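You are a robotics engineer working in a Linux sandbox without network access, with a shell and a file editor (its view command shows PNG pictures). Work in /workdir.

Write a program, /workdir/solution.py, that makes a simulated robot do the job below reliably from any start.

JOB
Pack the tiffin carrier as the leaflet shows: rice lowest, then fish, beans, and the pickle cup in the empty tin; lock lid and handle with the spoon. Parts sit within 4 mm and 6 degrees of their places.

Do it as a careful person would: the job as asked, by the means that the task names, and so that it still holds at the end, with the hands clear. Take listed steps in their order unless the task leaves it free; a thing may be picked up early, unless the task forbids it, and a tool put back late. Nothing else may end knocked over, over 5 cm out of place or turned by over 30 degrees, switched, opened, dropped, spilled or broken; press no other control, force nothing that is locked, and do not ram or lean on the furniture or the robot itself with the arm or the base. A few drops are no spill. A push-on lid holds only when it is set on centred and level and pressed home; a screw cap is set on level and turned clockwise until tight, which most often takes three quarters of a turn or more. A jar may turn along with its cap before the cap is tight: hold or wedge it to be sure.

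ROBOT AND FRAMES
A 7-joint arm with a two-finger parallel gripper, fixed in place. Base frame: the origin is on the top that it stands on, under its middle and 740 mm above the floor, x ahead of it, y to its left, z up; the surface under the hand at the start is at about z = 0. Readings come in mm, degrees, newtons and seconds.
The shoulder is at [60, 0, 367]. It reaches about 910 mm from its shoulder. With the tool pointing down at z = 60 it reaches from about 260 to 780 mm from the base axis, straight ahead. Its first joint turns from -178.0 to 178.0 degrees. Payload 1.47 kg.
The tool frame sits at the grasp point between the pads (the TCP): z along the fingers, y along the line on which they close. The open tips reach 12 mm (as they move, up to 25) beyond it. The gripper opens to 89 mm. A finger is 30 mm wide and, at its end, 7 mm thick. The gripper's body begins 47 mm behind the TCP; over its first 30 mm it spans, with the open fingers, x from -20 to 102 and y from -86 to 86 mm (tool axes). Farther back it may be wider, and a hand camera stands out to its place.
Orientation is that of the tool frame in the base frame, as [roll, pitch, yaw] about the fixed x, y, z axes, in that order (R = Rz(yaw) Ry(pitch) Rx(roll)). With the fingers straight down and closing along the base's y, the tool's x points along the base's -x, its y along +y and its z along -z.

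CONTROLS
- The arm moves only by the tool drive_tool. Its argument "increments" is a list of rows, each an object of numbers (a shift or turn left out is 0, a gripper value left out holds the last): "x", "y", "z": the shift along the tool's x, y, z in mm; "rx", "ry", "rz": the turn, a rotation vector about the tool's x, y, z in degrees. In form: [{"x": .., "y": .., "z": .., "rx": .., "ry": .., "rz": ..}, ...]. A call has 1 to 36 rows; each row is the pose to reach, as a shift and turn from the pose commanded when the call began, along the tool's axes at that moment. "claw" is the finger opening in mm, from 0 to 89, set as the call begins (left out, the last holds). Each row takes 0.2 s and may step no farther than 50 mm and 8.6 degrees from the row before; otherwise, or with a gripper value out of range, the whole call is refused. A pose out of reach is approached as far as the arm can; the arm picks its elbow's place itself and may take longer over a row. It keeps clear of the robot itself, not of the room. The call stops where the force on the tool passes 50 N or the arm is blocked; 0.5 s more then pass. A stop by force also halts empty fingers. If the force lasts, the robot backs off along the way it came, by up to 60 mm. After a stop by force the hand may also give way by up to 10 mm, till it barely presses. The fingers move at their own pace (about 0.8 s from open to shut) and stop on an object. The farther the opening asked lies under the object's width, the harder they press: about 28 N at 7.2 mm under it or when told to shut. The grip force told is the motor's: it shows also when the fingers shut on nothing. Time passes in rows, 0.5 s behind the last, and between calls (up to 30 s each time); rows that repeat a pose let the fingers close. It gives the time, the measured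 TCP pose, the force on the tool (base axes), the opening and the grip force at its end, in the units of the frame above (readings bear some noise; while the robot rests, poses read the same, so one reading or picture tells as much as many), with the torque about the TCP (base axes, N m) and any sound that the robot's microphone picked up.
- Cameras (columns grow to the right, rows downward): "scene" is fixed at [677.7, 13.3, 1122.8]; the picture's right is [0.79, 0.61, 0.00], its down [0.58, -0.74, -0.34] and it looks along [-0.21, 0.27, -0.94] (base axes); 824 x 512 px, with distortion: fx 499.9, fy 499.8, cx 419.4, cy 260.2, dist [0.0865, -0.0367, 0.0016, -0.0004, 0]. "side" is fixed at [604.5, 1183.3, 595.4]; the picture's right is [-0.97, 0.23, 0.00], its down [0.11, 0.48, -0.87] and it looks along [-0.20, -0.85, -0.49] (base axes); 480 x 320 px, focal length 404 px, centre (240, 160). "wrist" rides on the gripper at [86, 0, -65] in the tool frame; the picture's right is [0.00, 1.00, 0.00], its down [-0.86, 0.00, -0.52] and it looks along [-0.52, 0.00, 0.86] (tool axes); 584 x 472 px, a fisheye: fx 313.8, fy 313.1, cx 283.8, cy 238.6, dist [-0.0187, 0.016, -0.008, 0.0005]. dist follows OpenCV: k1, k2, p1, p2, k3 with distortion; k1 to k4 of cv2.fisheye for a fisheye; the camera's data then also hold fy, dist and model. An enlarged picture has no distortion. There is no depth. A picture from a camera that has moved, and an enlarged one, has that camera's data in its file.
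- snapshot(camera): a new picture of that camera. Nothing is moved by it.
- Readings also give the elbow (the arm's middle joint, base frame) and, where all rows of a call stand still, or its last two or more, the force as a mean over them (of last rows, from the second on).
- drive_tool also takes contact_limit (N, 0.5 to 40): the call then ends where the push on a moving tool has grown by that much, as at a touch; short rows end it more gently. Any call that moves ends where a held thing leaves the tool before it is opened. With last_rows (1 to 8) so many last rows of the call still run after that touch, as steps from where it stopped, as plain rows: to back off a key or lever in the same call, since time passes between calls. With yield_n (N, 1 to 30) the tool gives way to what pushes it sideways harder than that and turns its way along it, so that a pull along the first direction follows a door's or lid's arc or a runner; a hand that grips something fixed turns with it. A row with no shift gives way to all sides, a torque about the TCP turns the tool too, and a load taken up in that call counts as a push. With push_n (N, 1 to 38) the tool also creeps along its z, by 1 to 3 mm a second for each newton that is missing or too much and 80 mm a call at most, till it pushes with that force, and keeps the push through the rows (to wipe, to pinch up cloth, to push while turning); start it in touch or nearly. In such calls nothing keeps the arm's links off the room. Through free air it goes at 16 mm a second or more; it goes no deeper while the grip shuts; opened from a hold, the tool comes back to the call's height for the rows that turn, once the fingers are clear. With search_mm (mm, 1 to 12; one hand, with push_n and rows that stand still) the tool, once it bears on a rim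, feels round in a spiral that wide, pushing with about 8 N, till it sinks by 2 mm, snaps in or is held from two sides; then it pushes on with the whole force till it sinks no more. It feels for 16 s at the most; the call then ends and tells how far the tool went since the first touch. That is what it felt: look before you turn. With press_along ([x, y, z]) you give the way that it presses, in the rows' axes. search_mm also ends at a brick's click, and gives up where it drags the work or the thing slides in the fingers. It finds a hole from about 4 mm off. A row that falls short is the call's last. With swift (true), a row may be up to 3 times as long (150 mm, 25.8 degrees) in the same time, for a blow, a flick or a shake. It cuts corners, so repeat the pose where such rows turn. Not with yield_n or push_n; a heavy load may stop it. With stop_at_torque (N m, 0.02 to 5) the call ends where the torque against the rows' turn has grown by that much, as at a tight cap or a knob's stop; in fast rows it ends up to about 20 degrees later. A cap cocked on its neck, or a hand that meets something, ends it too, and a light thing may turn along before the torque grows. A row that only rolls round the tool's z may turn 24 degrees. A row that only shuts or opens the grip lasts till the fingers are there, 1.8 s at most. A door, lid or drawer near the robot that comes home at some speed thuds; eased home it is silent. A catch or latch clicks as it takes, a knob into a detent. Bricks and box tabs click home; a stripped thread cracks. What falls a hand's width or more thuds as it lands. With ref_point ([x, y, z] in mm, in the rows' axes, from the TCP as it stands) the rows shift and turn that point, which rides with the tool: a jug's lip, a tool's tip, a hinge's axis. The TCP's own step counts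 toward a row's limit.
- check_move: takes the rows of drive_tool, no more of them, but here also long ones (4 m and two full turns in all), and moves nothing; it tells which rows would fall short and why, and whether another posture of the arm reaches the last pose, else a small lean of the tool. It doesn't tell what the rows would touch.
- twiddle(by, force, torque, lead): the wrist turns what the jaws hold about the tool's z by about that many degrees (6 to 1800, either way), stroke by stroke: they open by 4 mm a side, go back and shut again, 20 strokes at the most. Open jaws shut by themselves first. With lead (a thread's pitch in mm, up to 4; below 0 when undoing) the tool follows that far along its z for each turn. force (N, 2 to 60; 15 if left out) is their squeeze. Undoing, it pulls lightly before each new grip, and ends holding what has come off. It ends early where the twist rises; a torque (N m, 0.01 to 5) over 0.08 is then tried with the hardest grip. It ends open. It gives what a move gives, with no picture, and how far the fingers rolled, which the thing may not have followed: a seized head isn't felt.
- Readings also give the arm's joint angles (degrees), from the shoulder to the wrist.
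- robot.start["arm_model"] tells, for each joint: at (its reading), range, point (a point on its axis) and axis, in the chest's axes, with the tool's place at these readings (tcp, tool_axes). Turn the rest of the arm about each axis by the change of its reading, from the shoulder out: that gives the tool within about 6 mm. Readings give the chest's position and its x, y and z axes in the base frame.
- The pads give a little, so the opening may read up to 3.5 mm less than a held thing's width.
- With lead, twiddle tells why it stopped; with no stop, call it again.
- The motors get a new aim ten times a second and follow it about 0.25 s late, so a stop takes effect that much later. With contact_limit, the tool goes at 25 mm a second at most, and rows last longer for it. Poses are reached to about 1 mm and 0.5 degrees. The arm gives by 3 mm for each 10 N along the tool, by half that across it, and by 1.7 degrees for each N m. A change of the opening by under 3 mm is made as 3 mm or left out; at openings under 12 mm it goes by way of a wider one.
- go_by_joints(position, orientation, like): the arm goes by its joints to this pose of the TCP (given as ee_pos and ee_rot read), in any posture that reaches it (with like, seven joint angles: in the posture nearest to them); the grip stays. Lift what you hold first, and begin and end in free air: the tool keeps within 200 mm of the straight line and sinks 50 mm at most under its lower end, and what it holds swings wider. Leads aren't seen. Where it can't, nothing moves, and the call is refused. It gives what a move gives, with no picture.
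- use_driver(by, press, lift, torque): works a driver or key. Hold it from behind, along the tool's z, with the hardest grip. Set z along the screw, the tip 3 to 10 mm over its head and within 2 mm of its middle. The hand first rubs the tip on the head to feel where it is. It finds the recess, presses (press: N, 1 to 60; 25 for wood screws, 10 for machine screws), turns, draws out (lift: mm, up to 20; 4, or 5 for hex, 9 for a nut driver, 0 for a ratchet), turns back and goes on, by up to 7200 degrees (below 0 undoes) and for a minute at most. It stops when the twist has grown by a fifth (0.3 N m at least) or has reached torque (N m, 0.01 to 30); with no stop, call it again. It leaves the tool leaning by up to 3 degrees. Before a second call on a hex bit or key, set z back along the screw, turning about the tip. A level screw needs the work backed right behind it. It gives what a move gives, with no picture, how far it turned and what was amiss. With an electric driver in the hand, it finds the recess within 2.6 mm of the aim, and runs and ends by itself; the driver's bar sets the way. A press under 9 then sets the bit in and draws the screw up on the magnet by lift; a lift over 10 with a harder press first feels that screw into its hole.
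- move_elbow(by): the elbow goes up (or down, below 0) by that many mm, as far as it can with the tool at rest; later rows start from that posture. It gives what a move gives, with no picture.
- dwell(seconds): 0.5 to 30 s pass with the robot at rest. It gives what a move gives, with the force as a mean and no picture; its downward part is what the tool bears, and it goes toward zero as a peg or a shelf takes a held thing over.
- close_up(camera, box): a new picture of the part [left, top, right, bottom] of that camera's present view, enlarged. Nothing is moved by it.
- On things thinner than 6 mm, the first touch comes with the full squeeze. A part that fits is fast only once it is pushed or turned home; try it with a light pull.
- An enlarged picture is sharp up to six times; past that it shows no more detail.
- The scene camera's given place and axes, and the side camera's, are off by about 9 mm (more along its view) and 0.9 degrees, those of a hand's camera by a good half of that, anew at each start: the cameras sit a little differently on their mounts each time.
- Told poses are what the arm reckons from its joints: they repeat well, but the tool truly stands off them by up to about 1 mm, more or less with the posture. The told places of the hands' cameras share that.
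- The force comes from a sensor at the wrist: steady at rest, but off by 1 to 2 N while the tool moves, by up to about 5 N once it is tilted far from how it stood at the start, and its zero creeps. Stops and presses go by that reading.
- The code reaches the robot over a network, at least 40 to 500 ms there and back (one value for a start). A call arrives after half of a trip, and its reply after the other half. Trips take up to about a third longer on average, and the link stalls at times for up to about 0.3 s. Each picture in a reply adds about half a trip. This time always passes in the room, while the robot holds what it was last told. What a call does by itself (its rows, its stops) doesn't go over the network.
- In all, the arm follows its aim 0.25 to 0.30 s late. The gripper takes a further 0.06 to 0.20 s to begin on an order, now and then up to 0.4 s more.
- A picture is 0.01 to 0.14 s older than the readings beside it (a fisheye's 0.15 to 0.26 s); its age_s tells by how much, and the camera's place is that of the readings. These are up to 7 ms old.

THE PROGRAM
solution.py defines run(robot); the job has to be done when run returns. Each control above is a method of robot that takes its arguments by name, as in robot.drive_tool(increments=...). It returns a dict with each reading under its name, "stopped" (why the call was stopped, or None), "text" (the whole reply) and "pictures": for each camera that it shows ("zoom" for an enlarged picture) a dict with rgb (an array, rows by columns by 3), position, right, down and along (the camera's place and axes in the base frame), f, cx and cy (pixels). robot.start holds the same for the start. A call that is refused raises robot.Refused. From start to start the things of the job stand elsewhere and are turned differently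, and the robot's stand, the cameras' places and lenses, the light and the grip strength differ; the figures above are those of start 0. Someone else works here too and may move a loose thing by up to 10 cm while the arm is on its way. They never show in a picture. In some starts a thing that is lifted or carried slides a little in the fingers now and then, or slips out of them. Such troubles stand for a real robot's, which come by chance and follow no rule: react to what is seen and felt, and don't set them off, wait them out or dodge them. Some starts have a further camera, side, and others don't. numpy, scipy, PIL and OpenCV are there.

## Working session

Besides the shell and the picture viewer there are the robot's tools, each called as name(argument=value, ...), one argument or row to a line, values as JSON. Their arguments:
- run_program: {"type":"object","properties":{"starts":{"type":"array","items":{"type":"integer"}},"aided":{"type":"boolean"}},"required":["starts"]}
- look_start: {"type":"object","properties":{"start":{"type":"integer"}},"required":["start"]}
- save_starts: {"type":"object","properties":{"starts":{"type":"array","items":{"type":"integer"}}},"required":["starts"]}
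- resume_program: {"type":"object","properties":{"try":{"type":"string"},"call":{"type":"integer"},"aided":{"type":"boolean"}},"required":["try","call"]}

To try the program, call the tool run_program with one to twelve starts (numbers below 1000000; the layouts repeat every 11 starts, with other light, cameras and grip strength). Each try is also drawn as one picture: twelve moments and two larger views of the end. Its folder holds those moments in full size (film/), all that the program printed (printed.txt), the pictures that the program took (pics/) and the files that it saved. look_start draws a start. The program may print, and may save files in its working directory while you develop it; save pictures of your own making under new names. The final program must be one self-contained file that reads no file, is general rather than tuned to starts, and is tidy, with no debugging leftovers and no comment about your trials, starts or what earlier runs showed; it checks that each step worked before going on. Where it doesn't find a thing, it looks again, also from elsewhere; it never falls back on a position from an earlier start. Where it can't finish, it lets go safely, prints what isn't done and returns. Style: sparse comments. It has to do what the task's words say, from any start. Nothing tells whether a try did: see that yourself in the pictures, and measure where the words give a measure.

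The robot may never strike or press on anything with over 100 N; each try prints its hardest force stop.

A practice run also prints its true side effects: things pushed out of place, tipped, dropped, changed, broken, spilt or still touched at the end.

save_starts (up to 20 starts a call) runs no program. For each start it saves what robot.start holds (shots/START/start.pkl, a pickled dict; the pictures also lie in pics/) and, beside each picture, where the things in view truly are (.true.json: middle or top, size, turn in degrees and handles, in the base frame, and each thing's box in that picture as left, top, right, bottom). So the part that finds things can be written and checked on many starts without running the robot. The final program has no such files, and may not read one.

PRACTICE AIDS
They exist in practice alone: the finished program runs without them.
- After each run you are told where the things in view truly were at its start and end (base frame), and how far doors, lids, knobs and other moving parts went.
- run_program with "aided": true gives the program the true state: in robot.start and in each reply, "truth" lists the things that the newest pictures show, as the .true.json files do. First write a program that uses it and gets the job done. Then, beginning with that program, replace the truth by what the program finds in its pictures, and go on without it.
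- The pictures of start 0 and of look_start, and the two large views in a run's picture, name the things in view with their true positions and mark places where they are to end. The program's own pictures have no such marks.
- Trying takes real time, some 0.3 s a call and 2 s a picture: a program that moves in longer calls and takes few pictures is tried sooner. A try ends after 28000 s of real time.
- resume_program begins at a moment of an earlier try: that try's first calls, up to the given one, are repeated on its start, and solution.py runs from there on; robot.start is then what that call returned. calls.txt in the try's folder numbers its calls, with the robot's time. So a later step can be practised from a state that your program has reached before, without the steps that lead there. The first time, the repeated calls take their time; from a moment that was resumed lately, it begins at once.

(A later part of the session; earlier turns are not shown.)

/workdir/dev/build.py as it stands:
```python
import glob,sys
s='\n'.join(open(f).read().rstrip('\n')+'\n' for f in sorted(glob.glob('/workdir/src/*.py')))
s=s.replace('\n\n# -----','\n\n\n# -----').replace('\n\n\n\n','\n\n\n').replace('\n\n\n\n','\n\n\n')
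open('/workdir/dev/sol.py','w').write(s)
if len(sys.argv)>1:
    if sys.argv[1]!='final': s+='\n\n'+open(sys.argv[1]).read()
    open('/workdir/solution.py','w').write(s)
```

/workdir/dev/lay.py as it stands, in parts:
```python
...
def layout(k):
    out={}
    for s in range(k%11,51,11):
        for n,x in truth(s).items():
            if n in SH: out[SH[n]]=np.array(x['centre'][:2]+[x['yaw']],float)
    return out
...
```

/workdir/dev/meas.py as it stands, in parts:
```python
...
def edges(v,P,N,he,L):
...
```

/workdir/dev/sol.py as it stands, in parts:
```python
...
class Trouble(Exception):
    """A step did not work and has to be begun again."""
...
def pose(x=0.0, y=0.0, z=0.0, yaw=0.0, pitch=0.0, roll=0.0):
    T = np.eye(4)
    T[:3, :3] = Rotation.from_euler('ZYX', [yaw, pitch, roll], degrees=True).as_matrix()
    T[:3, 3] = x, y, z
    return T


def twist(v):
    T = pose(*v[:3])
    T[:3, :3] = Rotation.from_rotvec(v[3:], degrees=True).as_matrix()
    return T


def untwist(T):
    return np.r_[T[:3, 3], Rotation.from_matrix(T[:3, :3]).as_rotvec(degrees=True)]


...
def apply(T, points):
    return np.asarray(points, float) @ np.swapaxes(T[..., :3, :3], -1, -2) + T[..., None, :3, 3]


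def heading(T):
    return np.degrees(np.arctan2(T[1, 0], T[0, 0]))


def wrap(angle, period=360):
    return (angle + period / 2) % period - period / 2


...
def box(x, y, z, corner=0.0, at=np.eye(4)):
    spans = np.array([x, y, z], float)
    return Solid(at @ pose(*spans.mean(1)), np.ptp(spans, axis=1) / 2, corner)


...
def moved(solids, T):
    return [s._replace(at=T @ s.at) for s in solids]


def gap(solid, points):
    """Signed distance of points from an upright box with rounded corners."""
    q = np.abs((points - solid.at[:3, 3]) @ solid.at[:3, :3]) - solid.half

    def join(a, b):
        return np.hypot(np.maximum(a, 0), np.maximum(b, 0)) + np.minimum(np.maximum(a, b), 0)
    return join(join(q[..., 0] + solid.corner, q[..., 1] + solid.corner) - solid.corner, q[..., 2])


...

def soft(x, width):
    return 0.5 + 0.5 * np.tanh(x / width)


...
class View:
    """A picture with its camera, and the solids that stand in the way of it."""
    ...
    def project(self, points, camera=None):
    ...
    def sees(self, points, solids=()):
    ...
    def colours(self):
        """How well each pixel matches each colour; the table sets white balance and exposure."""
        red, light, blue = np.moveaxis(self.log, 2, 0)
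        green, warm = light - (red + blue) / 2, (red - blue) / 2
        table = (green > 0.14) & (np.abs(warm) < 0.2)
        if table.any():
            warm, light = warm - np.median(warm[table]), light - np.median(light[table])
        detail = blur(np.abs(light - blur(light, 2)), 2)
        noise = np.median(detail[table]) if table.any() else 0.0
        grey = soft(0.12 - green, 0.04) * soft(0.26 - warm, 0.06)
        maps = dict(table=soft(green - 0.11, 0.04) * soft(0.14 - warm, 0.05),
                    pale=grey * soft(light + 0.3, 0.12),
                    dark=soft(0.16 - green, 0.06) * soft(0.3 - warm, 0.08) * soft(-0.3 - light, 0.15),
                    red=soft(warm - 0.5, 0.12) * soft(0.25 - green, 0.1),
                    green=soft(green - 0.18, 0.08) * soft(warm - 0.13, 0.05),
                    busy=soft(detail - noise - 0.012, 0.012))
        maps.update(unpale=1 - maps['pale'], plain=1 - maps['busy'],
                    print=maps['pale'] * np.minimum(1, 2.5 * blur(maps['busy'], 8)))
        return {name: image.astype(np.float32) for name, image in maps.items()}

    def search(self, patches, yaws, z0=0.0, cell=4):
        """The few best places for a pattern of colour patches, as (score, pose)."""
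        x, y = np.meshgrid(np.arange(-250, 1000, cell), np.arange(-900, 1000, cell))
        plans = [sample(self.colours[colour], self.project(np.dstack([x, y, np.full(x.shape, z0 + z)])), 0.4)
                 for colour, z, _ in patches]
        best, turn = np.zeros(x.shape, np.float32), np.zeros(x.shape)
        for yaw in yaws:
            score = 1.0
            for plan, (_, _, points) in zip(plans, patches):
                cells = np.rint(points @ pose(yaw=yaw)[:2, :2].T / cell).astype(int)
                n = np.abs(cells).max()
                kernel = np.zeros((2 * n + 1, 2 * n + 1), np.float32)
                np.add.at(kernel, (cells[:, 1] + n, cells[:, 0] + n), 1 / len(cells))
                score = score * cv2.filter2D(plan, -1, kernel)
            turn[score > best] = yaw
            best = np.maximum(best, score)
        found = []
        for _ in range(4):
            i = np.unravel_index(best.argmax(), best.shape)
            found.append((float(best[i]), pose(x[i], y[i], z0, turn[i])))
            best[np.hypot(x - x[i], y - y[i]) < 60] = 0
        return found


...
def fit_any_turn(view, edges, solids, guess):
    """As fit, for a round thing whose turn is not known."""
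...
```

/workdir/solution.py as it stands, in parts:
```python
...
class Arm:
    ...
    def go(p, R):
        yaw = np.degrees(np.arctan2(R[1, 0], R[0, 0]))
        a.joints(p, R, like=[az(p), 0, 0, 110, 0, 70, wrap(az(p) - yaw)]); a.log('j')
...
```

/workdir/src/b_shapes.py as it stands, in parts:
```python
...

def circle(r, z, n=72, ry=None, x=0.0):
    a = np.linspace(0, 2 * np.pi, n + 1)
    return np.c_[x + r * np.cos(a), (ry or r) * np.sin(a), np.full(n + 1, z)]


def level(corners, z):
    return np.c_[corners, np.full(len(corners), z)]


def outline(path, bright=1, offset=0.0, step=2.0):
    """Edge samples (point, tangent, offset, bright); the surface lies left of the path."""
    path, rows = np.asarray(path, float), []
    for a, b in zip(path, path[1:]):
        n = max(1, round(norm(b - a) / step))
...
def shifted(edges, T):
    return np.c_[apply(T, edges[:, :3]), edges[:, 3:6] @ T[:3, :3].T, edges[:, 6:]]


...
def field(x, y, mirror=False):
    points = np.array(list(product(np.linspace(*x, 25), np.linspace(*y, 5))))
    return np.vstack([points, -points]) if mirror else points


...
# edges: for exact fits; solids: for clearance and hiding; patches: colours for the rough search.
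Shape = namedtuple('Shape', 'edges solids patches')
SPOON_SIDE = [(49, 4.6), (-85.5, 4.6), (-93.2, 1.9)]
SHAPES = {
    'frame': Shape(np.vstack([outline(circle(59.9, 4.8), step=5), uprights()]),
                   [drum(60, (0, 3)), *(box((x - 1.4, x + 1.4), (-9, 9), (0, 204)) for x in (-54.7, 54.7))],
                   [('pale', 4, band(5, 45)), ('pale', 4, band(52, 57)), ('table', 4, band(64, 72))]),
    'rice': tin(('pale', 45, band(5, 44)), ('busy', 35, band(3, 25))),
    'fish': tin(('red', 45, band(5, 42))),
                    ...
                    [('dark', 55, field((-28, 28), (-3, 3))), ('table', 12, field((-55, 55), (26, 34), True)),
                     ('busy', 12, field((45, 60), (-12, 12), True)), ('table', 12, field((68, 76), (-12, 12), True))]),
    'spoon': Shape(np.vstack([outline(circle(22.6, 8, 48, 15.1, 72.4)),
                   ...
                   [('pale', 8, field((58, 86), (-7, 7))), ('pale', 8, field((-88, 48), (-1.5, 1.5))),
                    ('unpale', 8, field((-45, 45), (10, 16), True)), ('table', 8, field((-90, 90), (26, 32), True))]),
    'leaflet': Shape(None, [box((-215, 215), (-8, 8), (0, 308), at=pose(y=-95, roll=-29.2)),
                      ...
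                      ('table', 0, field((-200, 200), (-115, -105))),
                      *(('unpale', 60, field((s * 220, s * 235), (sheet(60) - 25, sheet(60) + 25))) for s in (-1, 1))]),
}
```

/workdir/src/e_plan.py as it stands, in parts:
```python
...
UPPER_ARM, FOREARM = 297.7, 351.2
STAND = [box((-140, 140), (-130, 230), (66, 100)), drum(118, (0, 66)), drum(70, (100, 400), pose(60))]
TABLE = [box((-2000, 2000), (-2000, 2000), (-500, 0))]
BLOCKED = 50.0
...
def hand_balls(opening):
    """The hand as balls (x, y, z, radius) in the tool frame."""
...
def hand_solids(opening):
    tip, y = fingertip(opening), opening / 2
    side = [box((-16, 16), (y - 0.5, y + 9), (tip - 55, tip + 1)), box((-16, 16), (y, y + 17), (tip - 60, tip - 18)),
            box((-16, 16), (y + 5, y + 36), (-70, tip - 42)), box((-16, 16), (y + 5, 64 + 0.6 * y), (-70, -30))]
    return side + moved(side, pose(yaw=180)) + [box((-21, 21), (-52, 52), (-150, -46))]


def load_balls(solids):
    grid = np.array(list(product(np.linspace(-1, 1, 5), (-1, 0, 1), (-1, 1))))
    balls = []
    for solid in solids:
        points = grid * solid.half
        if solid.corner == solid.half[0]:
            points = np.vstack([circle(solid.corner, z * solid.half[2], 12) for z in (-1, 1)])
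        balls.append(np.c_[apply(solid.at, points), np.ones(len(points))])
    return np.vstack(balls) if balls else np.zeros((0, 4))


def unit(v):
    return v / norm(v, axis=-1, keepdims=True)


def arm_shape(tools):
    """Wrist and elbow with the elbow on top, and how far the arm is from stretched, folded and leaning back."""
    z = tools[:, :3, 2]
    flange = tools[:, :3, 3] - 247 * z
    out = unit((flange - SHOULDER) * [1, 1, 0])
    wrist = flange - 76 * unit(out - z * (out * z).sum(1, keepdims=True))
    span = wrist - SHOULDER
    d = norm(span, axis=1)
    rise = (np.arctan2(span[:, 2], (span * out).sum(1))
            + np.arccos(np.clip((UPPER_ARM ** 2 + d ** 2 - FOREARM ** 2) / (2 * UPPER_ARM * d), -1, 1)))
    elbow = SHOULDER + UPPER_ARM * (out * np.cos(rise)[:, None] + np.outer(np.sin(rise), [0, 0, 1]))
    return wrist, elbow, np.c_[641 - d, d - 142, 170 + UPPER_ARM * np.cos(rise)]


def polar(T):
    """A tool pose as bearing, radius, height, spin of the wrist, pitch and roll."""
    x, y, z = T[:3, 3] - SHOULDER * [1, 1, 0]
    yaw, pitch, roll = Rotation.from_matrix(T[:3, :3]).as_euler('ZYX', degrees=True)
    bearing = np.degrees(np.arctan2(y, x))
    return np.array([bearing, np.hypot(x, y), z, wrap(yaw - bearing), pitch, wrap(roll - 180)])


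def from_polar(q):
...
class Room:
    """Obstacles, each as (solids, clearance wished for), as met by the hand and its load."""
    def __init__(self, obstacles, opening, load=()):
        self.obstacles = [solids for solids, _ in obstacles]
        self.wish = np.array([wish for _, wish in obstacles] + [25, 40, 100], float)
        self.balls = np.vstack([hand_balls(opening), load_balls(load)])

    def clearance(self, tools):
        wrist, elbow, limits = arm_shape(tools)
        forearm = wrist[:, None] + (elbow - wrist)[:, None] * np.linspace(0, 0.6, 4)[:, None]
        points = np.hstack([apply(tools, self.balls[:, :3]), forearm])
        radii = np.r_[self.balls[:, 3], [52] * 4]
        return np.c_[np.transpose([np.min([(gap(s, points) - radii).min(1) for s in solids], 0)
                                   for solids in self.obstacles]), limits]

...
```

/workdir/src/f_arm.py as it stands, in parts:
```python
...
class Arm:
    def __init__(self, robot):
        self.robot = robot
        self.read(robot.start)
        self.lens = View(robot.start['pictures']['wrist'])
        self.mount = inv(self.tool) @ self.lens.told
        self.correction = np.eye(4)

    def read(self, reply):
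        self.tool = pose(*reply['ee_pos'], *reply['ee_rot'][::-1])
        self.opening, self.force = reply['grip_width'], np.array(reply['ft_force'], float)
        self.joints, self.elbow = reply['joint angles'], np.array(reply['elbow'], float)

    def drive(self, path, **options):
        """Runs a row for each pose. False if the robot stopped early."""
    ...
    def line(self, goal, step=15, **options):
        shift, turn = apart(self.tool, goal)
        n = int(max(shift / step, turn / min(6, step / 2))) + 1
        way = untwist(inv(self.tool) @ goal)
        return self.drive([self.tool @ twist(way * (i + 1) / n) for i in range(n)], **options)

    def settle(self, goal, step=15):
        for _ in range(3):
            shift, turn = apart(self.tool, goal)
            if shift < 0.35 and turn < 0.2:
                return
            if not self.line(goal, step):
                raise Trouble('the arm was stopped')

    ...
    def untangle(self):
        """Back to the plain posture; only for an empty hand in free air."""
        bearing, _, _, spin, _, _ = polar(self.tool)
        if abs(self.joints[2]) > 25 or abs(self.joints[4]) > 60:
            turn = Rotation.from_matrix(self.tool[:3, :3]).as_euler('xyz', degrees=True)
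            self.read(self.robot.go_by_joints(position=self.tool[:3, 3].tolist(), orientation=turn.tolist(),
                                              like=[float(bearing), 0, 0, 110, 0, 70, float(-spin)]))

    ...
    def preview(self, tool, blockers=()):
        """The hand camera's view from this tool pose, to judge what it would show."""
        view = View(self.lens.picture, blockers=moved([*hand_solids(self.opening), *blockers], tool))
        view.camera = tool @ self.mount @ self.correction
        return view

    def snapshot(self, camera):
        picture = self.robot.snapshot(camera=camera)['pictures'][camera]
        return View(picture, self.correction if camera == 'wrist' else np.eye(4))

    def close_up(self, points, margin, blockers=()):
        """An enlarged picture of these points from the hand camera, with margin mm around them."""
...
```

```bash
cd /workdir && python3 - <<'E'
s=open('src/c_view.py').read()
s=s.replace("""        return {name: image.astype(np.float32) for name, image in maps.items()}
""","""        hidden = np.zeros(light.shape, np.uint8)
        for solid in self.blockers:
            uv = np.clip(self.project(hull(solid)), -2000, 2000).astype(np.int32)
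            cv2.fillConvexPoly(hidden, cv2.convexHull(uv), 1)
        return {name: np.where(hidden, UNSEEN, image).astype(np.float32) for name, image in maps.items()}
""")
s=s.replace("z0 + z)])), 0.4)","z0 + z)])), UNSEEN)").replace("def soft(x, width):","UNSEEN = 0.4\n\n\ndef soft(x, width):")
open('src/c_view.py','w').write(s)
s=open('src/a_geom.py').read()
s=s.replace('''def gap(solid, points):''','''def circle(r, z, n=72, ry=None, x=0.0):
    a = np.linspace(0, 2 * np.pi, n + 1)
    return np.c_[x + r * np.cos(a), (ry or r) * np.sin(a), np.full(n + 1, z)]


def hull(solid):
    """Points on the top and bottom of a solid."""
    if solid.corner == solid.half[0]:
        return apply(solid.at, np.vstack([circle(solid.corner, z * solid.half[2], 12) for z in (-1, 1)]))
    return apply(solid.at, solid.half * list(product(np.linspace(-1, 1, 5), (-1, 0, 1), (-1, 1))))


def gap(solid, points):''').replace("from an upright box","from a box")
open('src/a_geom.py','w').write(s)
s=open('src/b_shapes.py').read()
i=s.index('def circle('); j=s.index('def level(')
s=s[:i]+s[j:]
s=s.replace("Shape = namedtuple('Shape', 'edges solids patches')","Shape = namedtuple('Shape', 'edges solids patches turns', defaults=[(0,)])")
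s=s.replace("field((68, 76), (-12, 12), True))]),","field((68, 76), (-12, 12), True))],\n                    range(0, 180, 8)),")
s=s.replace("field((-90, 90), (26, 32), True))]),","field((-90, 90), (26, 32), True))],\n                   range(0, 360, 4)),")
s=s.replace("for s in (-1, 1))]),\n}","for s in (-1, 1))],\n                     range(0, 360, 4)),\n}")
open('src/b_shapes.py','w').write(s)
s=open('src/e_plan.py').read()
i=s.index('def load_balls('); j=s.index('def unit(')
s=s[:i]+s[j:]
s=s.replace("np.vstack([hand_balls(opening), load_balls(load)])","np.vstack([hand_balls(opening), *(np.insert(hull(solid), 3, 1, axis=1) for solid in load)])")
s=s.replace("box((-21, 21), (-52, 52), (-150, -46))","box((-21, 21), (-52, 52), (-85, -46))")
open('src/e_plan.py','w').write(s)
s=open('src/f_arm.py').read()
s=s.replace("""    def snapshot(self, camera):
        picture = self.robot.snapshot(camera=camera)['pictures'][camera]
        return View(picture, self.correction if camera == 'wrist' else np.eye(4))
""","""    def scene(self):
        return View(self.robot.snapshot(camera='scene')['pictures']['scene'])

    def snapshot(self, blockers=()):
        picture = self.robot.snapshot(camera='wrist')['pictures']['wrist']
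        return View(picture, self.correction, self.preview(self.tool, blockers).blockers)
""")
open('src/f_arm.py','w').write(s)
E
cat > src/g_job.py <<'E'

# ------------------------------------------------------------------ the job

def hold(x, y, z, depth, yaw=0, lean=0, roll=0):
    """Tool pose that has a thing's point (x, y, z) between the pads, depth beyond the TCP."""
    return pose(x, y, z, yaw, lean, 180 + roll) @ pose(z=-depth)


def lifted(T, height):
    return pose(z=height) @ T


# seat: height in the carrier; then the jaws' opening before, during (asked and read) and after the grip.
Part = namedtuple('Part', 'seat opening squeeze width release grips')
TIN_GRIPS = [hold(0, y, 45 + abs(lean) / 6, 9, yaw, lean) for y, yaw, lean in product((-47.4, 47.4), (0, 180), (0, 9, -9))]
PARTS = {
    **{name: Part(4 + 40 * i, 26, 0, 5.5, 18, TIN_GRIPS) for i, name in enumerate(('rice', 'fish', 'beans', 'empty'))},
    'cup': Part(129, 68, 41, 48, 57, [hold(0, 0, 22, 14, *a) for a in product(range(0, 360, 30), (0, 14, -14))]),
    'lid': Part(164, 40, 0, 17.6, 34, [hold(0, 0, 20 + abs(lean) / 4, 19, yaw, lean)
                                       for yaw, lean in product(range(0, 360, 30), (0, 12, -12))]),
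    'handle': Part(177, 40, 0, 16.8, 34, [hold(0, 0, 52, 14, *a) for a in
                                          product((0, 180), (0, 14, -14, 27, -27), (0, 14, -14, 27, -27))]),
    'spoon': Part(186, 50, 0, 28.7, 42, [hold(72.4, 0, 7, 14, 0, 15)]),
}
SPOON_SHIFT, REST_HEIGHT, SURE = 14.5, 14.2, 0.42
UPRIGHTS = SHAPES['frame'].solids[1:]


def threaded(side, pitch, depth):
    """The spoon on the carrier with its tip depth past the near window; it levels out as it goes in."""
    return (pose(yaw=side) @ pose(54.7, 0, 193.8, pitch=pitch * np.clip(1 - depth / 70, 0, 1))
            @ pose(93.2 - depth, 0, -6.25))


class Job:
    def __init__(self, robot):
        self.robot, self.arm = robot, Arm(robot)
        self.at, self.packed = {}, {}
        self.held, self.grasp = None, None
        self.rest = None

    # ---- what is where

    def carrier(self):
        """The frame with what is packed on it."""
        frame = SHAPES['frame']
        top = [name for name in self.packed if name != 'cup'][-1:]
        top += ['lid'] * (top == ['handle'])
        round_top = [name for name in self.packed if name not in ('cup', 'handle', 'spoon')][-1:]
        patches = [(colour, z + PARTS[name].seat, points) for name in round_top
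                   for colour, z, points in SHAPES[name].patches if colour != 'plain']
        return Shape(np.vstack([frame.edges, *(shifted(SHAPES[name].edges, self.packed[name]) for name in top)]),
                     frame.solids + [s for name, T in self.packed.items() for s in moved(SHAPES[name].solids, T)],
                     patches or frame.patches)

    def shape(self, name):
        return self.carrier() if name == 'frame' else SHAPES[name]

    def load(self):
        return moved(SHAPES[self.held].solids, self.grasp) if self.held else []

    def around(self, *skip, wish=30):
        wishes = dict(frame=wish, leaflet=45)
        return [(STAND, 25)] + [(moved(self.shape(name).solids, T), wishes.get(name, 25))
                                for name, T in self.at.items() if name not in (*skip, self.held)]

    def room(self):
        return Room(self.around(wish=80) + [(TABLE, 90)], self.arm.opening, self.load())

    def travel(self, goal):
        self.arm.travel(goal, self.room())

    def candidates(self, view, name):
        shape = self.shape(name)
        heights = (REST_HEIGHT, 0) if name == 'spoon' else (0,)
        return [found for z in heights for found in view.search(shape.patches, shape.turns, z, 8 if name == 'leaflet' else 4)]

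    def survey(self):
        """Rough places of all loose things, from as many lookouts as it takes."""
        names = [name for name in SHAPES if name not in self.packed and name != self.held]
        middle, found = polar(self.at['frame'])[0], []
        for turn in (-20, 20, -45, 0):
            lookout = from_polar([middle + turn, 450, 380, 0, -20, 0])[0]
            if self.held:
                lookout = from_polar([middle + turn, 450, 380, 0, *polar(self.arm.tool)[4:]])[0]
            self.travel(lookout)
            if not self.held:
                self.arm.untangle()
            near, far = ({name: self.candidates(view, name) for name in names}
                         for view in (self.arm.snapshot(self.load()), self.arm.scene()))
            offsets = [near[n][0][1][:3, 3] - far[n][0][1][:3, 3] for n in names if near[n][0][0] > 0.5 < far[n][0][0]]
            offsets = [offset for offset in offsets if norm(offset) < 50]
            offset = pose(*np.median(offsets, 0)) if offsets else np.eye(4)
            found += [(score, name, T) for name in names for score, T in near[name]]
            found += [(score, name, offset @ T) for name in names for score, T in far[name]]
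            best = {}
            for score, name, T in sorted(found, key=lambda item: -item[0]):
                if name not in best and all(norm(T[:2, 3] - other[:2, 3]) > 45 for _, other in best.values()):
                    best[name] = score, T
            for name, (score, T) in best.items():
                known = name in self.at and self.at[name][0, 0] != 1 and norm(self.at[name][:2, 3] - T[:2, 3]) < 15
                if score > 0.3 and not known:
                    self.at[name] = T
            if len(best) == len(names) and min(score for score, _ in best.values()) > 0.55:
                return

    def viewpoint(self, name, spins=(0, 60, -60, 120, -120), angle=14):
        """A tool pose from which the hand camera sees the thing at that angle from the fingers."""
        target = self.at[name] @ pose(z=110 if name == 'frame' else 25)
        bearing, room, options = polar(target)[0], self.room(), []
        for spin, lean, far in product(spins, (-14, 0, 14, -28), (0, 60)):
            tool = (pose(*target[:3, 3], bearing + spin, lean, 180) @ pose(pitch=-angle)
                    @ pose(z=-(310 if name == 'frame' else 270) - far) @ pose(pitch=angle) @ pose(*-self.arm.mount[:3, 3]))
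            options.append((room.cost(tool) + ((lean + angle) / 45) ** 2 + far / 400, tool))
        return min(options, key=lambda option: option[0])[1]

    def measure(self, name, spread=3.0, any_turn=False):
        """Fits a standing thing in a close-up from where the hand is."""
        shape, guess = self.shape(name), self.at[name]
        view = self.arm.close_up(apply(guess, shape.edges[:, :3]), 8 + 2 * spread, self.load())
        if name != 'frame' and 'frame' in self.at:
            view.blockers += moved(self.carrier().solids if guess[2, 3] < 20 else UPRIGHTS, self.at['frame'])
        if any_turn and len(shape.turns) == 1 and name != 'cup':
            guess, spread = fit_any_turn(view, shape.edges, shape.solids, guess).pose, 1.5
        result = fit(view, shape.edges, shape.solids, guess, [spread, spread, 0.7, 0, 0, spread * (name != 'cup')])
        if name == 'frame' and self.packed and result.support > SURE:
            result = fit(view, SHAPES['frame'].edges, shape.solids, result.pose, [1, 1, 0.5, 0, 0, 1])
        if result.support > SURE:
            self.at[name] = lifted(result.pose, guess[2, 3] - result.pose[2, 3])
        return view, result

    def spot(self, name):
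        """Looks for the thing from where the hand is, near its last known place first."""
        last = self.at[name]
        found = [(score - norm(T[:2, 3] - last[:2, 3]) / 1000, T)
                 for score, T in self.candidates(self.arm.snapshot(self.load()), name) if score > 0.3]
        for _, T in sorted(found, key=lambda item: -item[0])[:2]:
            self.at[name] = T
            if self.measure(name, 5, any_turn=True)[1].support > SURE:
                return True
        self.at[name] = last
        return False

    def find(self, name):
        for attempt in range(3):
            if attempt or name not in self.at:
                self.survey()
            if name in self.at:
                self.travel(self.viewpoint(name))
                if self.spot(name):
                    return
        raise Trouble(f'the {name} is not to be seen')

    def calibrate(self):
        """Finds how the hand camera really sits on its mount, from views of the bare frame."""
        shape, shots = SHAPES['frame'], []
        for spin, angle in ((0, 22), (95, 22), (95, 6), (-95, 14)):
            self.travel(self.viewpoint('frame', (spin,), angle))
            view = self.arm.close_up(apply(self.at['frame'], shape.edges[:, :3]), 25)
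            rough = fit(view, shape.edges, shape.solids, self.at['frame'], [5, 5, 3, 0.5, 0.5, 2])
            shots.append((view, fit(view, shape.edges, shape.solids, rough.pose, [1, 1, 2, 0.5, 0.5, 0.5])))
            if shots[-1][1].support < SURE:
                raise Trouble('the frame has moved')

        def misses(x):
            rows = [x[:6] / [3, 3, 4, 0.5, 0.5, 0.5]]
            for view, result in shots:
                frame = self.at['frame'] @ pose(x[6], x[7], 0, x[8])
                seen = inv(view.camera) @ result.pose
                error = untwist(inv(frame @ pose(z=110)) @ view.told @ twist(x[:6]) @ seen @ pose(z=110))
                rows.append(error / [0.4, 0.4, 0.6, 0.15, 0.15, 0.2])
            return np.concatenate(rows)
        solution = least_squares(misses, np.zeros(9), loss='soft_l1')
        if np.abs(solution.fun).max() > 8:
            raise Trouble('the frame has moved')
        self.arm.correction = twist(solution.x[:6])
        self.at['frame'] = self.at['frame'] @ pose(*solution.x[6:8], 0, solution.x[8])

    # ---- taking

    def placings(self, name, grasp):
        """Ways to bring a part held like this to its seat, as (cost, its poses on the carrier from first to last)."""
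        part, frame = PARTS[name], self.at['frame']
        room = Room(self.around('frame', name) + [(moved(UPRIGHTS, frame), 15)], part.release)
        if name == 'spoon':
            ways = [(pitch / 40, [threaded(side, pitch, depth) for depth in (-22, 0, 35, 70, 147.9 - SPOON_SHIFT)])
                    for side, pitch in product((0, 180), (0, 8, 15, 22))]
        else:
            ways = [(0, [pose(z=z, yaw=yaw) for z in (222, 180, part.seat)])
                    for yaw in range(0, 360, 30 if name == 'cup' else 180)]
        return sorted(((extra + room.cost(*(frame @ T @ inv(grasp) for T in way)), way) for extra, way in ways),
                      key=lambda option: option[0])

    def pick_cost(self, name, at, grip):
        obstacles = self.around(name) if at[2, 3] < 20 else self.around(name, 'frame') + [(moved(UPRIGHTS, self.at['frame']), 15)]
        tool = at @ grip
        lean = np.degrees(np.arccos(np.clip(-grip[2, 2], -1, 1)))
        return Room(obstacles, PARTS[name].opening).cost(tool, tool @ pose(z=-45), lifted(tool, 20)) + lean / 40

    def best_grip(self, name, at):
        options = sorted(((self.pick_cost(name, at, grip), grip) for grip in PARTS[name].grips), key=lambda o: o[0])
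        return min(((cost + self.placings(name, inv(grip))[0][0], grip) for cost, grip in options[:12]), key=lambda o: o[0])

    def reach_down(self, name, grip, opening):
        """Puts the open fingers at their place on the thing, after a last look."""
        arm = self.arm
        arm.grip(opening)
        self.travel(self.at[name] @ grip @ pose(z=-45))
        if self.measure(name)[1].support < SURE:
            raise Trouble(f'the {name} has moved')
        goal = self.at[name] @ grip
        arm.settle(goal @ pose(z=-45))
        if not arm.line(goal, 4, contact_limit=4):
            raise Trouble(f'the fingers met something at the {name}')

    def take(self, name, grip):
        arm, part = self.arm, PARTS[name]
        self.reach_down(name, grip, part.opening)
        arm.grip(part.squeeze)
        if abs(arm.opening - part.width) > 3:
            arm.grip(part.opening)
            raise Trouble(f'the fingers missed the {name}')
        self.held, self.grasp = name, inv(grip)
        height = self.at[name][2, 3]
        arm.line(lifted(arm.tool, 20 if height < 20 else 222 - height), 6)
        self.check_grasp()

    def still_held(self):
        return abs(self.arm.opening - PARTS[self.held].width) < 3

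    def check_grasp(self):
        """Measures how the part sits in the fingers; gives how far that has changed."""
        arm, shape = self.arm, SHAPES[self.held]
        if not self.still_held():
            raise Trouble(f'the {self.held} slipped out')
        guess = arm.tool @ self.grasp
        view = arm.close_up(apply(guess, shape.edges[:, :3]), 12)
        results = [fit(view, shape.edges, shape.solids, guess, np.multiply([2, 0.7, 2, 1, 2, 1.5], wide), arm.tool)
                   for wide in (0.5, 1.5, 3)]
        result = max(results, key=lambda r: r.support - 0.004 * apart(guess, r.pose)[0])
        result = fit(view, shape.edges, shape.solids, result.pose, [1, 0.5, 1, 0.7, 1, 1], arm.tool)
        if result.support < SURE:
            raise Trouble(f'the {self.held} is not seen in the fingers')
        self.grasp = inv(arm.tool) @ result.pose
        return norm(apply(guess, shape.edges[:, :3]) - apply(result.pose, shape.edges[:, :3]), axis=1).max()

    def drag_nearer(self, name):
        """Draws a tin that is beyond a proper grip toward the base, with the fingers loosely round its wall."""
        at = self.at[name]
        out = pose(*at[:3, 3], polar(at)[0])
        options = []
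        for yaw, roll in ((90, -26), (-90, 26)):
            grip = inv(at) @ out @ hold(-50, 0, 45, 9, yaw, 0, roll)
            room = Room(self.around(name), 26, moved(SHAPES[name].solids, inv(grip)))
            for swerve, way in product((0, 20, -20, 40, -40), (130, 100, 70, 45)):
                shift = pose(*(out @ pose(yaw=swerve))[:3, 0] * -way)
                path = [pose(*shift[:3, 3] * part) @ at @ grip for part in (0, 0.5, 1)]
                left = max(0, polar(shift @ at)[1] - 680)
                options.append((room.cost(*path) + left / 30 + abs(swerve) / 200, grip, shift))
        cost, grip, shift = min(options, key=lambda option: option[0])
        if cost >= BLOCKED:
            raise Trouble(f'the {name} is out of reach')
        self.reach_down(name, grip, 26)
        self.arm.line(shift @ self.arm.tool, 4, contact_limit=8)
        self.arm.line(self.arm.tool @ pose(z=-50), 8)
        self.at[name] = shift @ at

    def return_spoon(self):
        """Lays the spoon on its rest the way round in which it can be taken for locking."""
        homes = [self.rest, self.rest @ pose(x=-26, yaw=180)]
        grips = [hold(72.4, 0, 7, 14, yaw, lean) for yaw, lean in product((0, 180), (0, 12, -12))]
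        cost, grip, home = min(((self.pick_cost('spoon', self.at['spoon'], grip) + self.pick_cost('spoon', home, grip)
                                 + self.best_grip('spoon', home)[0], grip, home) for grip, home in product(grips, homes)),
                               key=lambda option: option[0])
        if cost >= BLOCKED:
            raise Trouble('the spoon is out of reach')
        self.take('spoon', grip)
        self.set_down(home)

    # ---- placing

    def let_go(self):
        self.at[self.held] = self.arm.tool @ self.grasp
        self.arm.grip(PARTS[self.held].release)
        self.held = None

    def set_down(self, place):
        arm = self.arm
        self.travel(lifted(place, 20) @ inv(self.grasp))
        self.check_grasp()
        arm.settle(lifted(place, 20) @ inv(self.grasp))
        arm.line(lifted(place, -0.5) @ inv(self.grasp), 2, contact_limit=3)
        self.let_go()
        self.at[self.held or 'spoon'] = place
        arm.line(arm.tool @ pose(z=-45), 8)

    def sight(self, above):
        """Measures the frame afresh, from a place near this tool pose where the load doesn't hide it."""
        for attempt in range(3):
            if attempt:
                self.survey()
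            carrier, frame, room, options = self.carrier(), self.at['frame'], self.room(), []
            points = apply(frame, SHAPES['frame'].edges[::3, :3])
            for x, y, z in product((20, 50, 80), (-70, -35, 0, 35, 70), (15, 45)):
                tool = above.copy()
                tool[:3, 3] = (pose(*frame[:2, 3], above[2, 3] + z, heading(above)) @ pose(-x, -y))[:3, 3]
                seen = self.arm.preview(tool, self.load()).sees(points, moved(carrier.solids, frame)).mean()
                options.append((0.3 * room.cost(tool) - 4 * seen + apart(tool, above)[0] / 200, tool))
            self.travel(min(options, key=lambda option: option[0])[1])
            if self.measure('frame')[1].support > SURE or self.spot('frame'):
                return
        raise Trouble('the frame is not to be seen')

    def aim(self, place):
        """Brings the held part to a pose on the carrier, following any slide in the fingers."""
        for _ in range(3):
            self.arm.settle(self.at['frame'] @ place @ inv(self.grasp), 8)
            if self.check_grasp() < 0.8:
                break
        self.arm.settle(self.at['frame'] @ place @ inv(self.grasp), 8)

    def approach(self, name):
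        """Carries the held part to the start of its way into the carrier; gives that way."""
        for _ in range(3):
            frame = self.at['frame']
            cost, way = self.placings(name, self.grasp)[0]
            if cost >= BLOCKED:
                raise Trouble(f'no way to bring the {name} into the carrier')
            self.sight(frame @ (pose(z=250, yaw=heading(way[0])) if name == 'spoon' else way[0]) @ inv(self.grasp))
            self.check_grasp()
            if max(apart(frame, self.at['frame'])) < 10:
                if name == 'spoon':
                    self.travel(self.at['frame'] @ way[0] @ inv(self.grasp))
                self.aim(way[0])
                return way
        raise Trouble('the frame keeps moving')

    def lower(self, name):
        """Lowers the held part over the uprights onto its seat and lets it go."""
        arm = self.arm
        for _ in range(4):
            top, _, seat = self.approach(name)
            start, goal = arm.tool, self.at['frame'] @ seat @ inv(self.grasp)
            legs = [(max(165 - seat[2, 3], 8), 3, 4), (8, 5, 4), (-4, 1.5, 5)]
            for height, step, limit in legs:
                if not arm.line(lifted(goal, height), step, contact_limit=limit):
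                    break
            if not self.still_held():
                raise Trouble(f'the {name} slipped out')
            if (arm.tool @ self.grasp)[2, 3] > seat[2, 3] + 2:
                self.check_grasp()
            seated = (arm.tool @ self.grasp)[2, 3] < seat[2, 3] + 2
            if seated:
                self.let_go()
            arm.line(lifted(arm.tool, start[2, 3] - arm.tool[2, 3]), 12 if seated else 5)
            if seated:
                return seat
        raise Trouble(f'the {name} does not go down')

    def lock(self):
        """Slides the held spoon through both windows and lets it go."""
        arm = self.arm
        for _ in range(4):
            way = self.approach('spoon')
            side, pitch = wrap(heading(way[-1]), 360), polar(way[0])[4]
            self.aim_at_window(way[0], side)
            done = [-22]

            def push(depth, step, limit=3):
                path = [self.at['frame'] @ threaded(side, pitch, d) @ inv(self.grasp)
                        for d in np.linspace(done[-1], depth, int(abs(depth - done[-1]) / step) + 2)[1:]]
                done.append(depth)
                return arm.drive(path, contact_limit=limit)
            free = arm.force
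            for depth, step in ((-6, 4), (12, 1.5), (100, 3), (122, 1.5), (147.9 - SPOON_SHIFT, 2)):
                if not push(depth, step) or norm((arm.force - free)[:2]) > 2.5:
                    break
                if depth in (-6, 100):
                    self.aim(threaded(side, pitch, depth))
            else:
                arm.line(lifted(arm.tool, -1.2), 1)
                self.let_go()
                arm.line(arm.tool @ pose(z=-45), 6)
                return pose(z=PARTS['spoon'].seat, yaw=side) @ pose(SPOON_SHIFT)
            done.append(93.2 + 54.7 - (inv(self.at['frame'] @ pose(yaw=side)) @ arm.tool @ self.grasp)[0, 3])
            push(-22, 3, 15)
        raise Trouble('the spoon does not go through')

    def aim_at_window(self, place, side):
        """Measures the near window in the same view as the spoon's tip, and lines them up."""
        window = self.at['frame'] @ pose(yaw=side) @ pose(54.7, 0, 194)
        view = self.arm.close_up(window[None, :3, 3], 32, self.load())
        result = fit(view, SHAPES['frame'].edges, self.carrier().solids, self.at['frame'], [0.3, 1.5, 1.5, 0, 0, 0], window)
        if result.support > SURE:
            self.at['frame'] = result.pose
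        self.arm.settle(self.at['frame'] @ place @ inv(self.grasp), 4)

    def check_seat(self, name, seat):
        """Looks at the carrier from above; the part counts as packed only if it sits at its place."""
        shape = SHAPES[name]
        self.at['frame'] = lifted(self.at['frame'], -self.at['frame'][2, 3])
        self.packed[name] = seat
        del self.at[name]
        self.travel(self.viewpoint('frame'))
        frame = self.measure('frame')[1]
        del self.packed[name]
        place = (frame.pose if frame.support > SURE else self.at['frame']) @ seat
        view = self.arm.close_up(apply(place, shape.edges[:, :3]), 12)
        view.blockers += moved(UPRIGHTS, self.at['frame'])
        if name == 'spoon':
            view.blockers += moved(SHAPES['handle'].solids[1:], self.at['frame'] @ self.packed['handle'])
        result = fit(view, shape.edges, shape.solids, place, [2, 2, 2, 1.5, 1.5, 2 * (name != 'cup')])
        shift, turn = apart(place, result.pose)
        if result.support < SURE or shift > 3.5 or turn > 5:
            self.at[name] = result.pose
            raise Trouble(f'the {name} does not sit at its place')
        self.packed[name] = seat

    # ---- the steps

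    def prepare(self):
        arm = self.arm
        arm.line(lifted(arm.tool, 380 - arm.tool[2, 3]), 20)
        score, T = self.candidates(View(self.robot.start['pictures']['scene']), 'frame')[0]
        self.at['frame'] = T if score > 0.5 else pose(*arm.tool[:2, 3])
        self.survey()
        self.persist(lambda: (self.find('frame'), self.calibrate()))

    def pack(self, name):
        for _ in range(4):
            self.find(name)
            if name == 'spoon' and self.rest is None:
                self.rest = self.at[name]
            cost, grip = self.best_grip(name, self.at[name])
            if cost < BLOCKED:
                self.take(name, grip)
                return self.check_seat(name, self.lock() if name == 'spoon' else self.lower(name))
            if name == 'spoon':
                self.return_spoon()
            elif PARTS[name].grips is TIN_GRIPS:
                self.drag_nearer(name)
            else:
                break
        raise Trouble(f'the {name} is out of reach')

    def persist(self, step):
        for tries_left in range(4, -1, -1):
            try:
                return step()
            except (Trouble, self.robot.Refused) as trouble:
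                print(f'Trouble: {trouble}.')
                self.free_hand()
                if not tries_left:
                    raise

    def free_hand(self):
        """Sets down what is still held where it was taken, and draws the hand back."""
        arm = self.arm
        if self.held and self.still_held():
            self.set_down(self.at[self.held])
        elif self.held:
            self.at[self.held] = pose(*(arm.tool @ self.grasp)[:2, 3])
            self.held = None
        if self.room().clearance(arm.tool[None])[0, :-3].min() < 10:
            arm.line(arm.tool @ pose(z=-50), 8)


def run(robot):
    job = Job(robot)
    try:
        job.prepare()
        for name in PARTS:
            job.persist(lambda: job.pack(name))
        print('The carrier is packed and locked.')
    except (Trouble, robot.Refused) as trouble:
        print(f'Not done ({trouble}):', ', '.join(name for name in PARTS if name not in job.packed))
E
cat > dev/dbg.py <<'E'
# ---- development tracing (never part of the final file)
import pickle as _pk, time as _time, inspect as _insp, traceback as _tb
np.set_printoptions(precision=1, suppress=True, linewidth=200)
_N = [0]; _J = [None]; _TRUTH = {}; _T0 = _time.time(); _CLK = [0, 0]
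_SH = {'carrier frame': 'frame', 'rice tin': 'rice', 'chilli fish tin': 'fish', 'bean tin': 'beans', 'empty tin': 'empty', 'pickle cup': 'cup', 'carrier lid': 'lid', 'carrying handle': 'handle', 'locking spoon': 'spoon', 'leaflet': 'leaflet'}
def _show(T): return np.r_[T[:3, 3], Rotation.from_matrix(T[:3, :3]).as_euler('ZYX', degrees=True)]
def _log(*a): print('[%d %.0f]' % (_CLK[1], _CLK[0]), *a)
class _Robot:
    def __init__(s, r): s.r = r; s.start = r.start; s.Refused = r.Refused
    def __getattr__(s, k):
        def f(**kw):
            r = getattr(s.r, k)(**kw); _CLK[0] = r.get('clock', _CLK[0]); _CLK[1] += 1
            for t in r.get('truth') or []:
                if t['name'] in _SH: _TRUTH[_SH[t['name']]] = (t['centre'][:2], t['foot_top_z'][0], t['yaw'], t['tilt'])
            if r.get('stopped') or 'short' in r.get('text', '') or 'sound' in r.get('text', '') or 'heard' in r.get('text', ''):
                _log('  !', k, r.get('stopped'), [l for l in r['text'].split('\n') if 'short' in l or 'sound' in l or 'heard' in l], r['ee_pos'], 'F', r['ft_force'], 'w', r['grip_width'], 'q', np.round(r['joint angles']))
            if k in ('move_elbow', 'go_by_joints'): _log('  ', k, np.round(r['joint angles']))
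            return r
        return f
_fit = fit
def fit(view, edges, solids, guess, spread, pivot=None):
    r = _fit(view, edges, solids, guess, spread, pivot)
    who = [f.function for f in _insp.stack(0)[1:4] if f.function[0] not in '<_']
    if not hasattr(view, 'n'):
        _N[0] += 1; view.n = _N[0]; view.fits = []
    view.fits.append(dict(edges=edges, solids=[tuple(s) for s in solids], guess=guess, spread=spread, pivot=pivot, fit=tuple(r), who=who))
    p = dict(view.picture); p['rgb'] = cv2.imencode('.jpg', p['rgb'], [1, 98, cv2.IMWRITE_JPEG_SAMPLING_FACTOR, cv2.IMWRITE_JPEG_SAMPLING_FACTOR_444])[1]
    j = _J[0]
    _pk.dump(dict(pic=p, camera=view.camera, blockers=[tuple(s) for s in view.blockers], fits=view.fits, tool=j.arm.tool, held=j.held, packed=list(j.packed), truth=dict(_TRUTH)), open('v%03d.pkl' % view.n, 'wb'))
    view.last = r
    return r
def _wrap(cls, name, after):
    old = getattr(cls, name)
    def new(self, *a, **k):
        try: r = old(self, *a, **k)
        except Trouble as e:
            _log('  x', name, e); raise
        after(self, r, *a, **k); return r
    setattr(cls, name, new)
def _m(j, r, name, *a, **k): _log('measure', name, 'v%d' % getattr(r[0], 'n', 0), '%.2f' % r[1].support, _show(r[1].pose)[:4], _TRUTH.get(name, ''))
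_wrap(Job, 'measure', _m)
_wrap(Job, 'survey', lambda j, r: _log('survey', {n: (T[:2, 3].round().tolist(), round(heading(T))) for n, T in j.at.items()}))
_wrap(Job, 'calibrate', lambda j, r: _log('calib', untwist(j.arm.correction) * [1, 1, 1, 10, 10, 10], _show(j.at['frame'])[:4]))
_wrap(Job, 'check_grasp', lambda j, r: _log('grasp', j.held, 'v%d' % _N[0], 'd=%.1f' % r, 'off', untwist(j.grasp @ j._grip), 'at', _show(j.arm.tool @ j.grasp), _TRUTH.get(j.held, ''), 'F', j.arm.force, 'w', j.arm.opening))
_take = Job.take
def _t(j, name, grip):
    j._grip = grip; _log('take', name, 'polar', polar(j.at[name] @ grip)); return _take(j, name, grip)
Job.take = _t
_lg = Job.let_go
def _l(j):
    _log('let go', j.held, _show(inv(j.at['frame']) @ j.arm.tool @ j.grasp), 'F', j.arm.force, 'q', np.round(j.arm.joints)); _lg(j)
Job.let_go = _l
_ap = apart
def apart(A, B):
    if _insp.stack(0)[1].function == 'check_seat': _log('seat v%d' % _N[0], untwist(inv(A) @ B))
    return _ap(A, B)
_wrap(Job, 'aim_at_window', lambda j, r, *a: _log('window v%d' % _N[0], _show(j.at['frame'])[:4], 'polar', polar(j.arm.tool)))
_wrap(Job, 'drag_nearer', lambda j, r, n: _log('dragged', _show(j.at[n])[:4]))
_cand = Job.candidates
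def _c(j, view, name):
    r = _cand(j, view, name)
    if not hasattr(view, 'sc'):
        view.sc = []; _N[0] += 1; view.k = _N[0]
        p = dict(view.picture); p['rgb'] = cv2.imencode('.jpg', p['rgb'], [1, 98, cv2.IMWRITE_JPEG_SAMPLING_FACTOR, cv2.IMWRITE_JPEG_SAMPLING_FACTOR_444])[1]
        _pk.dump(dict(pic=p, camera=view.camera, blockers=[tuple(s) for s in view.blockers], fits=[], tool=j.arm.tool, held=j.held, packed=list(j.packed), truth=dict(_TRUTH)), open('v%03d.pkl' % view.k, 'wb'))
    view.sc.append('%s %.2f' % (name, r[0][0]))
    if name == 'leaflet' or 'spot' in [f.function for f in _insp.stack(0)[1:3]]: _log('search v%d' % view.k, view.picture.get('model'), *view.sc)
    return r
Job.candidates = _c
_init = Job.__init__
def _i(j, robot): _J[0] = j; _init(j, robot)
Job.__init__ = _i
_run = run
def run(robot):
    try: _run(_Robot(robot))
    except Exception: print(_tb.format_exc())
    _log('real time %.0f' % (_time.time() - _T0))
E
python3 dev/build.py dev/dbg.py && python3 -m pyflakes solution.py; wc -l dev/sol.py
```

```text
1093 dev/sol.py
python3.13: No module named pyflakes
```

```bash
cd /workdir && wc -l src/*; cat > dev/t_plan.py <<'E'
from tv import *
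class Rb:
    def __init__(s,k): s.start=pickle.load(open(f'/workdir/shots/{k}/start.pkl','rb'))
for k in range(11):
    L=layout(k); j=Job(Rb(k)); t=time.time()
    j.at={n:pose(*v[:2],14.2*(n=='spoon'),v[2]) for n,v in L.items() if n!='rest'}; o=[]
    for n in PARTS:
        c,g=j.best_grip(n,j.at[n]); pc,way=j.placings(n,inv(g))[0]; q=polar(j.at[n]@g); q2=polar(j.at['frame']@way[0]@g)
        o.append('%s %.1f+%.1f s%d>%d l%d%s'%(n[:3],c-pc,pc,q[3],q2[3],q[4],'/%d'%q[5] if abs(q[5])>1 else '')+(' r%d p%d'%(q2[1],polar(way[0])[4]) if n=='spoon' else ''))
        j.packed[n]=way[-1]; del j.at[n]
    print(k,' | '.join(o),'%.1fs'%(time.time()-t))
E
cd dev && python3 t_plan.py
```

```text
   95 src/a_geom.py
   99 src/b_shapes.py
  103 src/c_view.py
   87 src/d_fit.py
  133 src/e_plan.py
  100 src/f_arm.py
  476 src/g_job.py
 1093 total
0 ric 0.0+0.0 s54>-81 l0 | fis 0.0+0.0 s-3>-78 l0 | bea 0.0+0.0 s51>-78 l0 | emp 0.0+0.0 s51>-81 l0 | cup 0.0+0.0 s-3>-49 l0 | lid 0.3+0.0 s18>9 l11 | han 0.4+0.0 s-32>-80 l-13 | spo 0.4+0.0 s47>-50 l15 r492 p0 0.4s
1 ric 0.0+0.0 s-8>-43 l0 | fis 0.0+0.0 s18>-32 l0 | bea 0.0+0.0 s80>-32 l0 | emp 0.0+0.0 s-84>-32 l0 | cup 0.0+0.0 s10>-8 l0 | lid 0.0+0.0 s2>21 l0 | han 0.0+0.0 s-24>-38 l0 | spo 0.4+0.0 s57>-23 l15 r595 p0 0.4s
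2 ric 0.0+0.0 s44>-84 l0 | fis 0.0+0.0 s48>-84 l0 | bea 0.4+0.0 s35>-83 l9 | emp 0.0+0.0 s21>-84 l0 | cup 0.0+0.0 s0>-54 l0 | lid 0.0+0.0 s4>35 l0 | han 0.4+0.0 s21>-84 l-13 | spo 0.4+0.0 s34>-53 l14 r478 p0 0.4s
3 ric 0.0+0.0 s-87>18 l0 | fis 0.2+0.0 s1>18 l0 | bea 0.3+0.0 s41>31 l9 | emp 0.0+0.0 s-67>18 l0 | cup 0.0+0.0 s4>-4 l0 | lid 0.3+0.0 s-7>54 l12 | han 0.0+0.0 s59>25 l0 | spo 0.4+0.0 s37>15 l14 r617 p0 0.4s
4 ric 0.7+0.0 s27>-5 l0 | fis 54.0+0.0 s88>-5 l0 | bea 0.0+0.0 s-31>-15 l0 | emp 0.0+0.0 s14>-5 l0 | cup 0.0+0.0 s-78>-10 l0 | lid 0.3+0.0 s-36>19 l12 | han 0.0+0.0 s66>-10 l0 | spo 0.4+54.0 s4>-7 l15 r735 p0 0.4s
5 ric 0.0+0.0 s0>20 l0 | fis 0.0+0.0 s-29>20 l0 | bea 0.1+0.0 s-108>20 l0 | emp 0.0+0.0 s-82>20 l0 | cup 0.0+0.0 s-1>-2 l0 | lid 0.3+0.0 s-51>27 l12 | han 0.5+0.0 s51>27 l-14/-14 | spo 0.4+0.0 s44>16 l14 r621 p0 0.4s
6 ric 0.0+0.0 s-88>-26 l0 | fis 0.0+0.0 s64>-26 l0 | bea 0.0+0.0 s67>-26 l0 | emp 0.0+0.0 s9>-26 l0 | cup 0.0+0.0 s4>-2 l0 | lid 0.3+0.0 s3>27 l12 | han 0.4+0.0 s-38>-32 l-13 | spo 0.9+0.3 s55>-20 l14 r634 p0 0.4s
7 ric 0.0+0.0 s-58>-62 l0 | fis 0.0+0.0 s-21>-62 l0 | bea 0.4+0.0 s29>-54 l9 | emp 0.0+0.0 s65>-62 l0 | cup 0.0+0.0 s-5>-29 l0 | lid 0.3+0.0 s-10>0 l12 | han 0.4+0.1 s-59>-58 l0/14 | spo 1.1+0.0 s32>-35 l14 r526 p0 0.4s
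8 ric 0.0+0.0 s35>-39 l0 | fis 0.0+0.0 s30>-39 l0 | bea 0.0+0.0 s54>-39 l0 | emp 0.0+0.0 s1>-39 l0 | cup 0.0+0.0 s-14>-14 l0 | lid 0.0+0.0 s-32>15 l0 | han 0.9+0.0 s-3>-44 l-27 | spo 54.4+0.7 s26>-28 l14 r647 p0 0.4s
9 ric 0.0+0.0 s11>-35 l0 | fis 0.0+0.0 s25>-35 l0 | bea 0.1+0.0 s-114>-46 l0 | emp 0.0+0.0 s24>-35 l0 | cup 0.0+0.0 s-6>-11 l0 | lid 0.0+0.0 s6>-11 l0 | han 0.4+0.0 s-75>-41 l0/14 | spo 0.4+0.0 s44>-25 l15 r591 p0 0.4s
10 ric 0.0+0.0 s29>77 l0 | fis 0.0+0.0 s44>77 l0 | bea 0.1+0.1 s-93>-102 l0 | emp 0.0+0.0 s46>77 l0 | cup 0.0+0.0 s-10>46 l0 | lid 0.0+0.0 s10>-43 l0 | han 0.4+0.0 s-63>76 l0/14 | spo 0.4+0.0 s60>45 l15 r476 p0 0.4s
```

```bash
cd /workdir/dev && cat > t_l4.py <<'E'
from tv import *
class Rb:
    def __init__(s,k): s.start=pickle.load(open(f'/workdir/shots/{k}/start.pkl','rb'))
L=layout(4); j=Job(Rb(4)); j.at={n:pose(*L[n][:2],0,L[n][2]) for n in('frame','leaflet')}
g=PARTS['spoon'].grips[0]; room=Room(j.around('frame')+[(moved(UPRIGHTS,j.at['frame']),15)],42)
for side in(0,180):
  for p in(0,15,22,28):
    T=np.array([j.at['frame']@threaded(side,p,d)@g for d in(-22,0,35,70,133.4)]); c=room.clearance(T)
    print(side,p,polar(T[0]).round(),c.min(0).round(),c[:,3].round(),c[:,5].round())
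E
python3 t_l4.py
```

```text
0 0 [-19. 255. 208. 159.  15.   0.] [  8. 205.  21. 366.  -5. -14.] [504. 486. 456. 425. 366.] [-14.  20.  70. 113. 179.]
0 15 [-19. 257. 158. 159.  30.   0.] [-47. 205.  21. 366. -60.  77.] [559. 542. 491. 425. 366.] [ 77. 100.  80. 113. 179.]
0 22 [-20. 263. 135. 160.  37.   0.] [-55. 205.  21. 366. -49.  96.] [548. 539. 503. 425. 366.] [253. 233.  96. 113. 179.]
0 28 [-20. 269. 117. 160.  43.   0.] [-61. 205.  21. 366. -26. 113.] [525. 521. 511. 425. 366.] [369. 341. 118. 113. 179.]
180 0 [-33. 735. 208.  -7.  15.   0.] [268. 214.  21. -91. 438. 401.] [-91. -69. -35.  -1.  61.] [465. 465. 464. 453. 401.]
180 15 [-33. 732. 158.  -7.  30.   0.] [ 268.  200.   21. -149.  438.  401.] [-149. -128.  -66.   -1.   61.] [467. 467. 466. 453. 401.]
180 22 [-33. 727. 135.  -7.  37.   0.] [ 268.  187.   21. -173.  438.  401.] [-173. -152.  -80.   -1.   61.] [468. 468. 466. 453. 401.]
180 28 [-33. 720. 117.  -7.  43.   0.] [ 268.  176.   21. -190.  438.  401.] [-190. -171.  -92.   -1.   61.] [468. 468. 467. 453. 401.]
```

```bash
cd /workdir && python3 - <<'E'
s=open('src/g_job.py').read()
s=s.replace("np.clip(1 - depth / 70, 0, 1)","np.clip(1 - depth / 40, 0, 1)").replace("(pitch / 40, [threaded(side, pitch, depth) for depth in (-22, 0, 35, 70, 147.9 - SPOON_SHIFT)])","(-pitch / 40, [threaded(side, pitch, depth) for depth in (-22, 0, 20, 40, 147.9 - SPOON_SHIFT)])").replace("(0, 8, 15, 22))]","(0, -8, -15, -22))]")
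open('src/g_job.py','w').write(s)
s=open('src/e_plan.py').read()
s=s.replace("170 + UPPER_ARM","200 + UPPER_ARM").replace("[25, 40, 100]","[25, 40, 130]")
open('src/e_plan.py','w').write(s)
E
python3 dev/build.py dev/dbg.py; cd dev; python3 t_plan.py | cut -c1-3,190-
```

```text
0 r0 s47>-50 l15 r492 p0 0.4s
1 r57>-23 l15 r595 p0 0.4s
2 r34>-53 l14 r478 p0 0.4s
3 r l14 r617 p0 0.4s
4 r s4>160 l15 r272 p-21 0.4s
5 r0.0 s44>16 l14 r621 p0 0.4s
6 rs55>-20 l14 r631 p-7 0.4s
7 r1+0.0 s32>-35 l14 r526 p0 0.4s
8 r.2 s26>-28 l14 r643 p-7 0.4s
9 r+0.0 s44>-25 l15 r591 p0 0.4s
10 .0 s60>45 l15 r476 p0 0.4s
```

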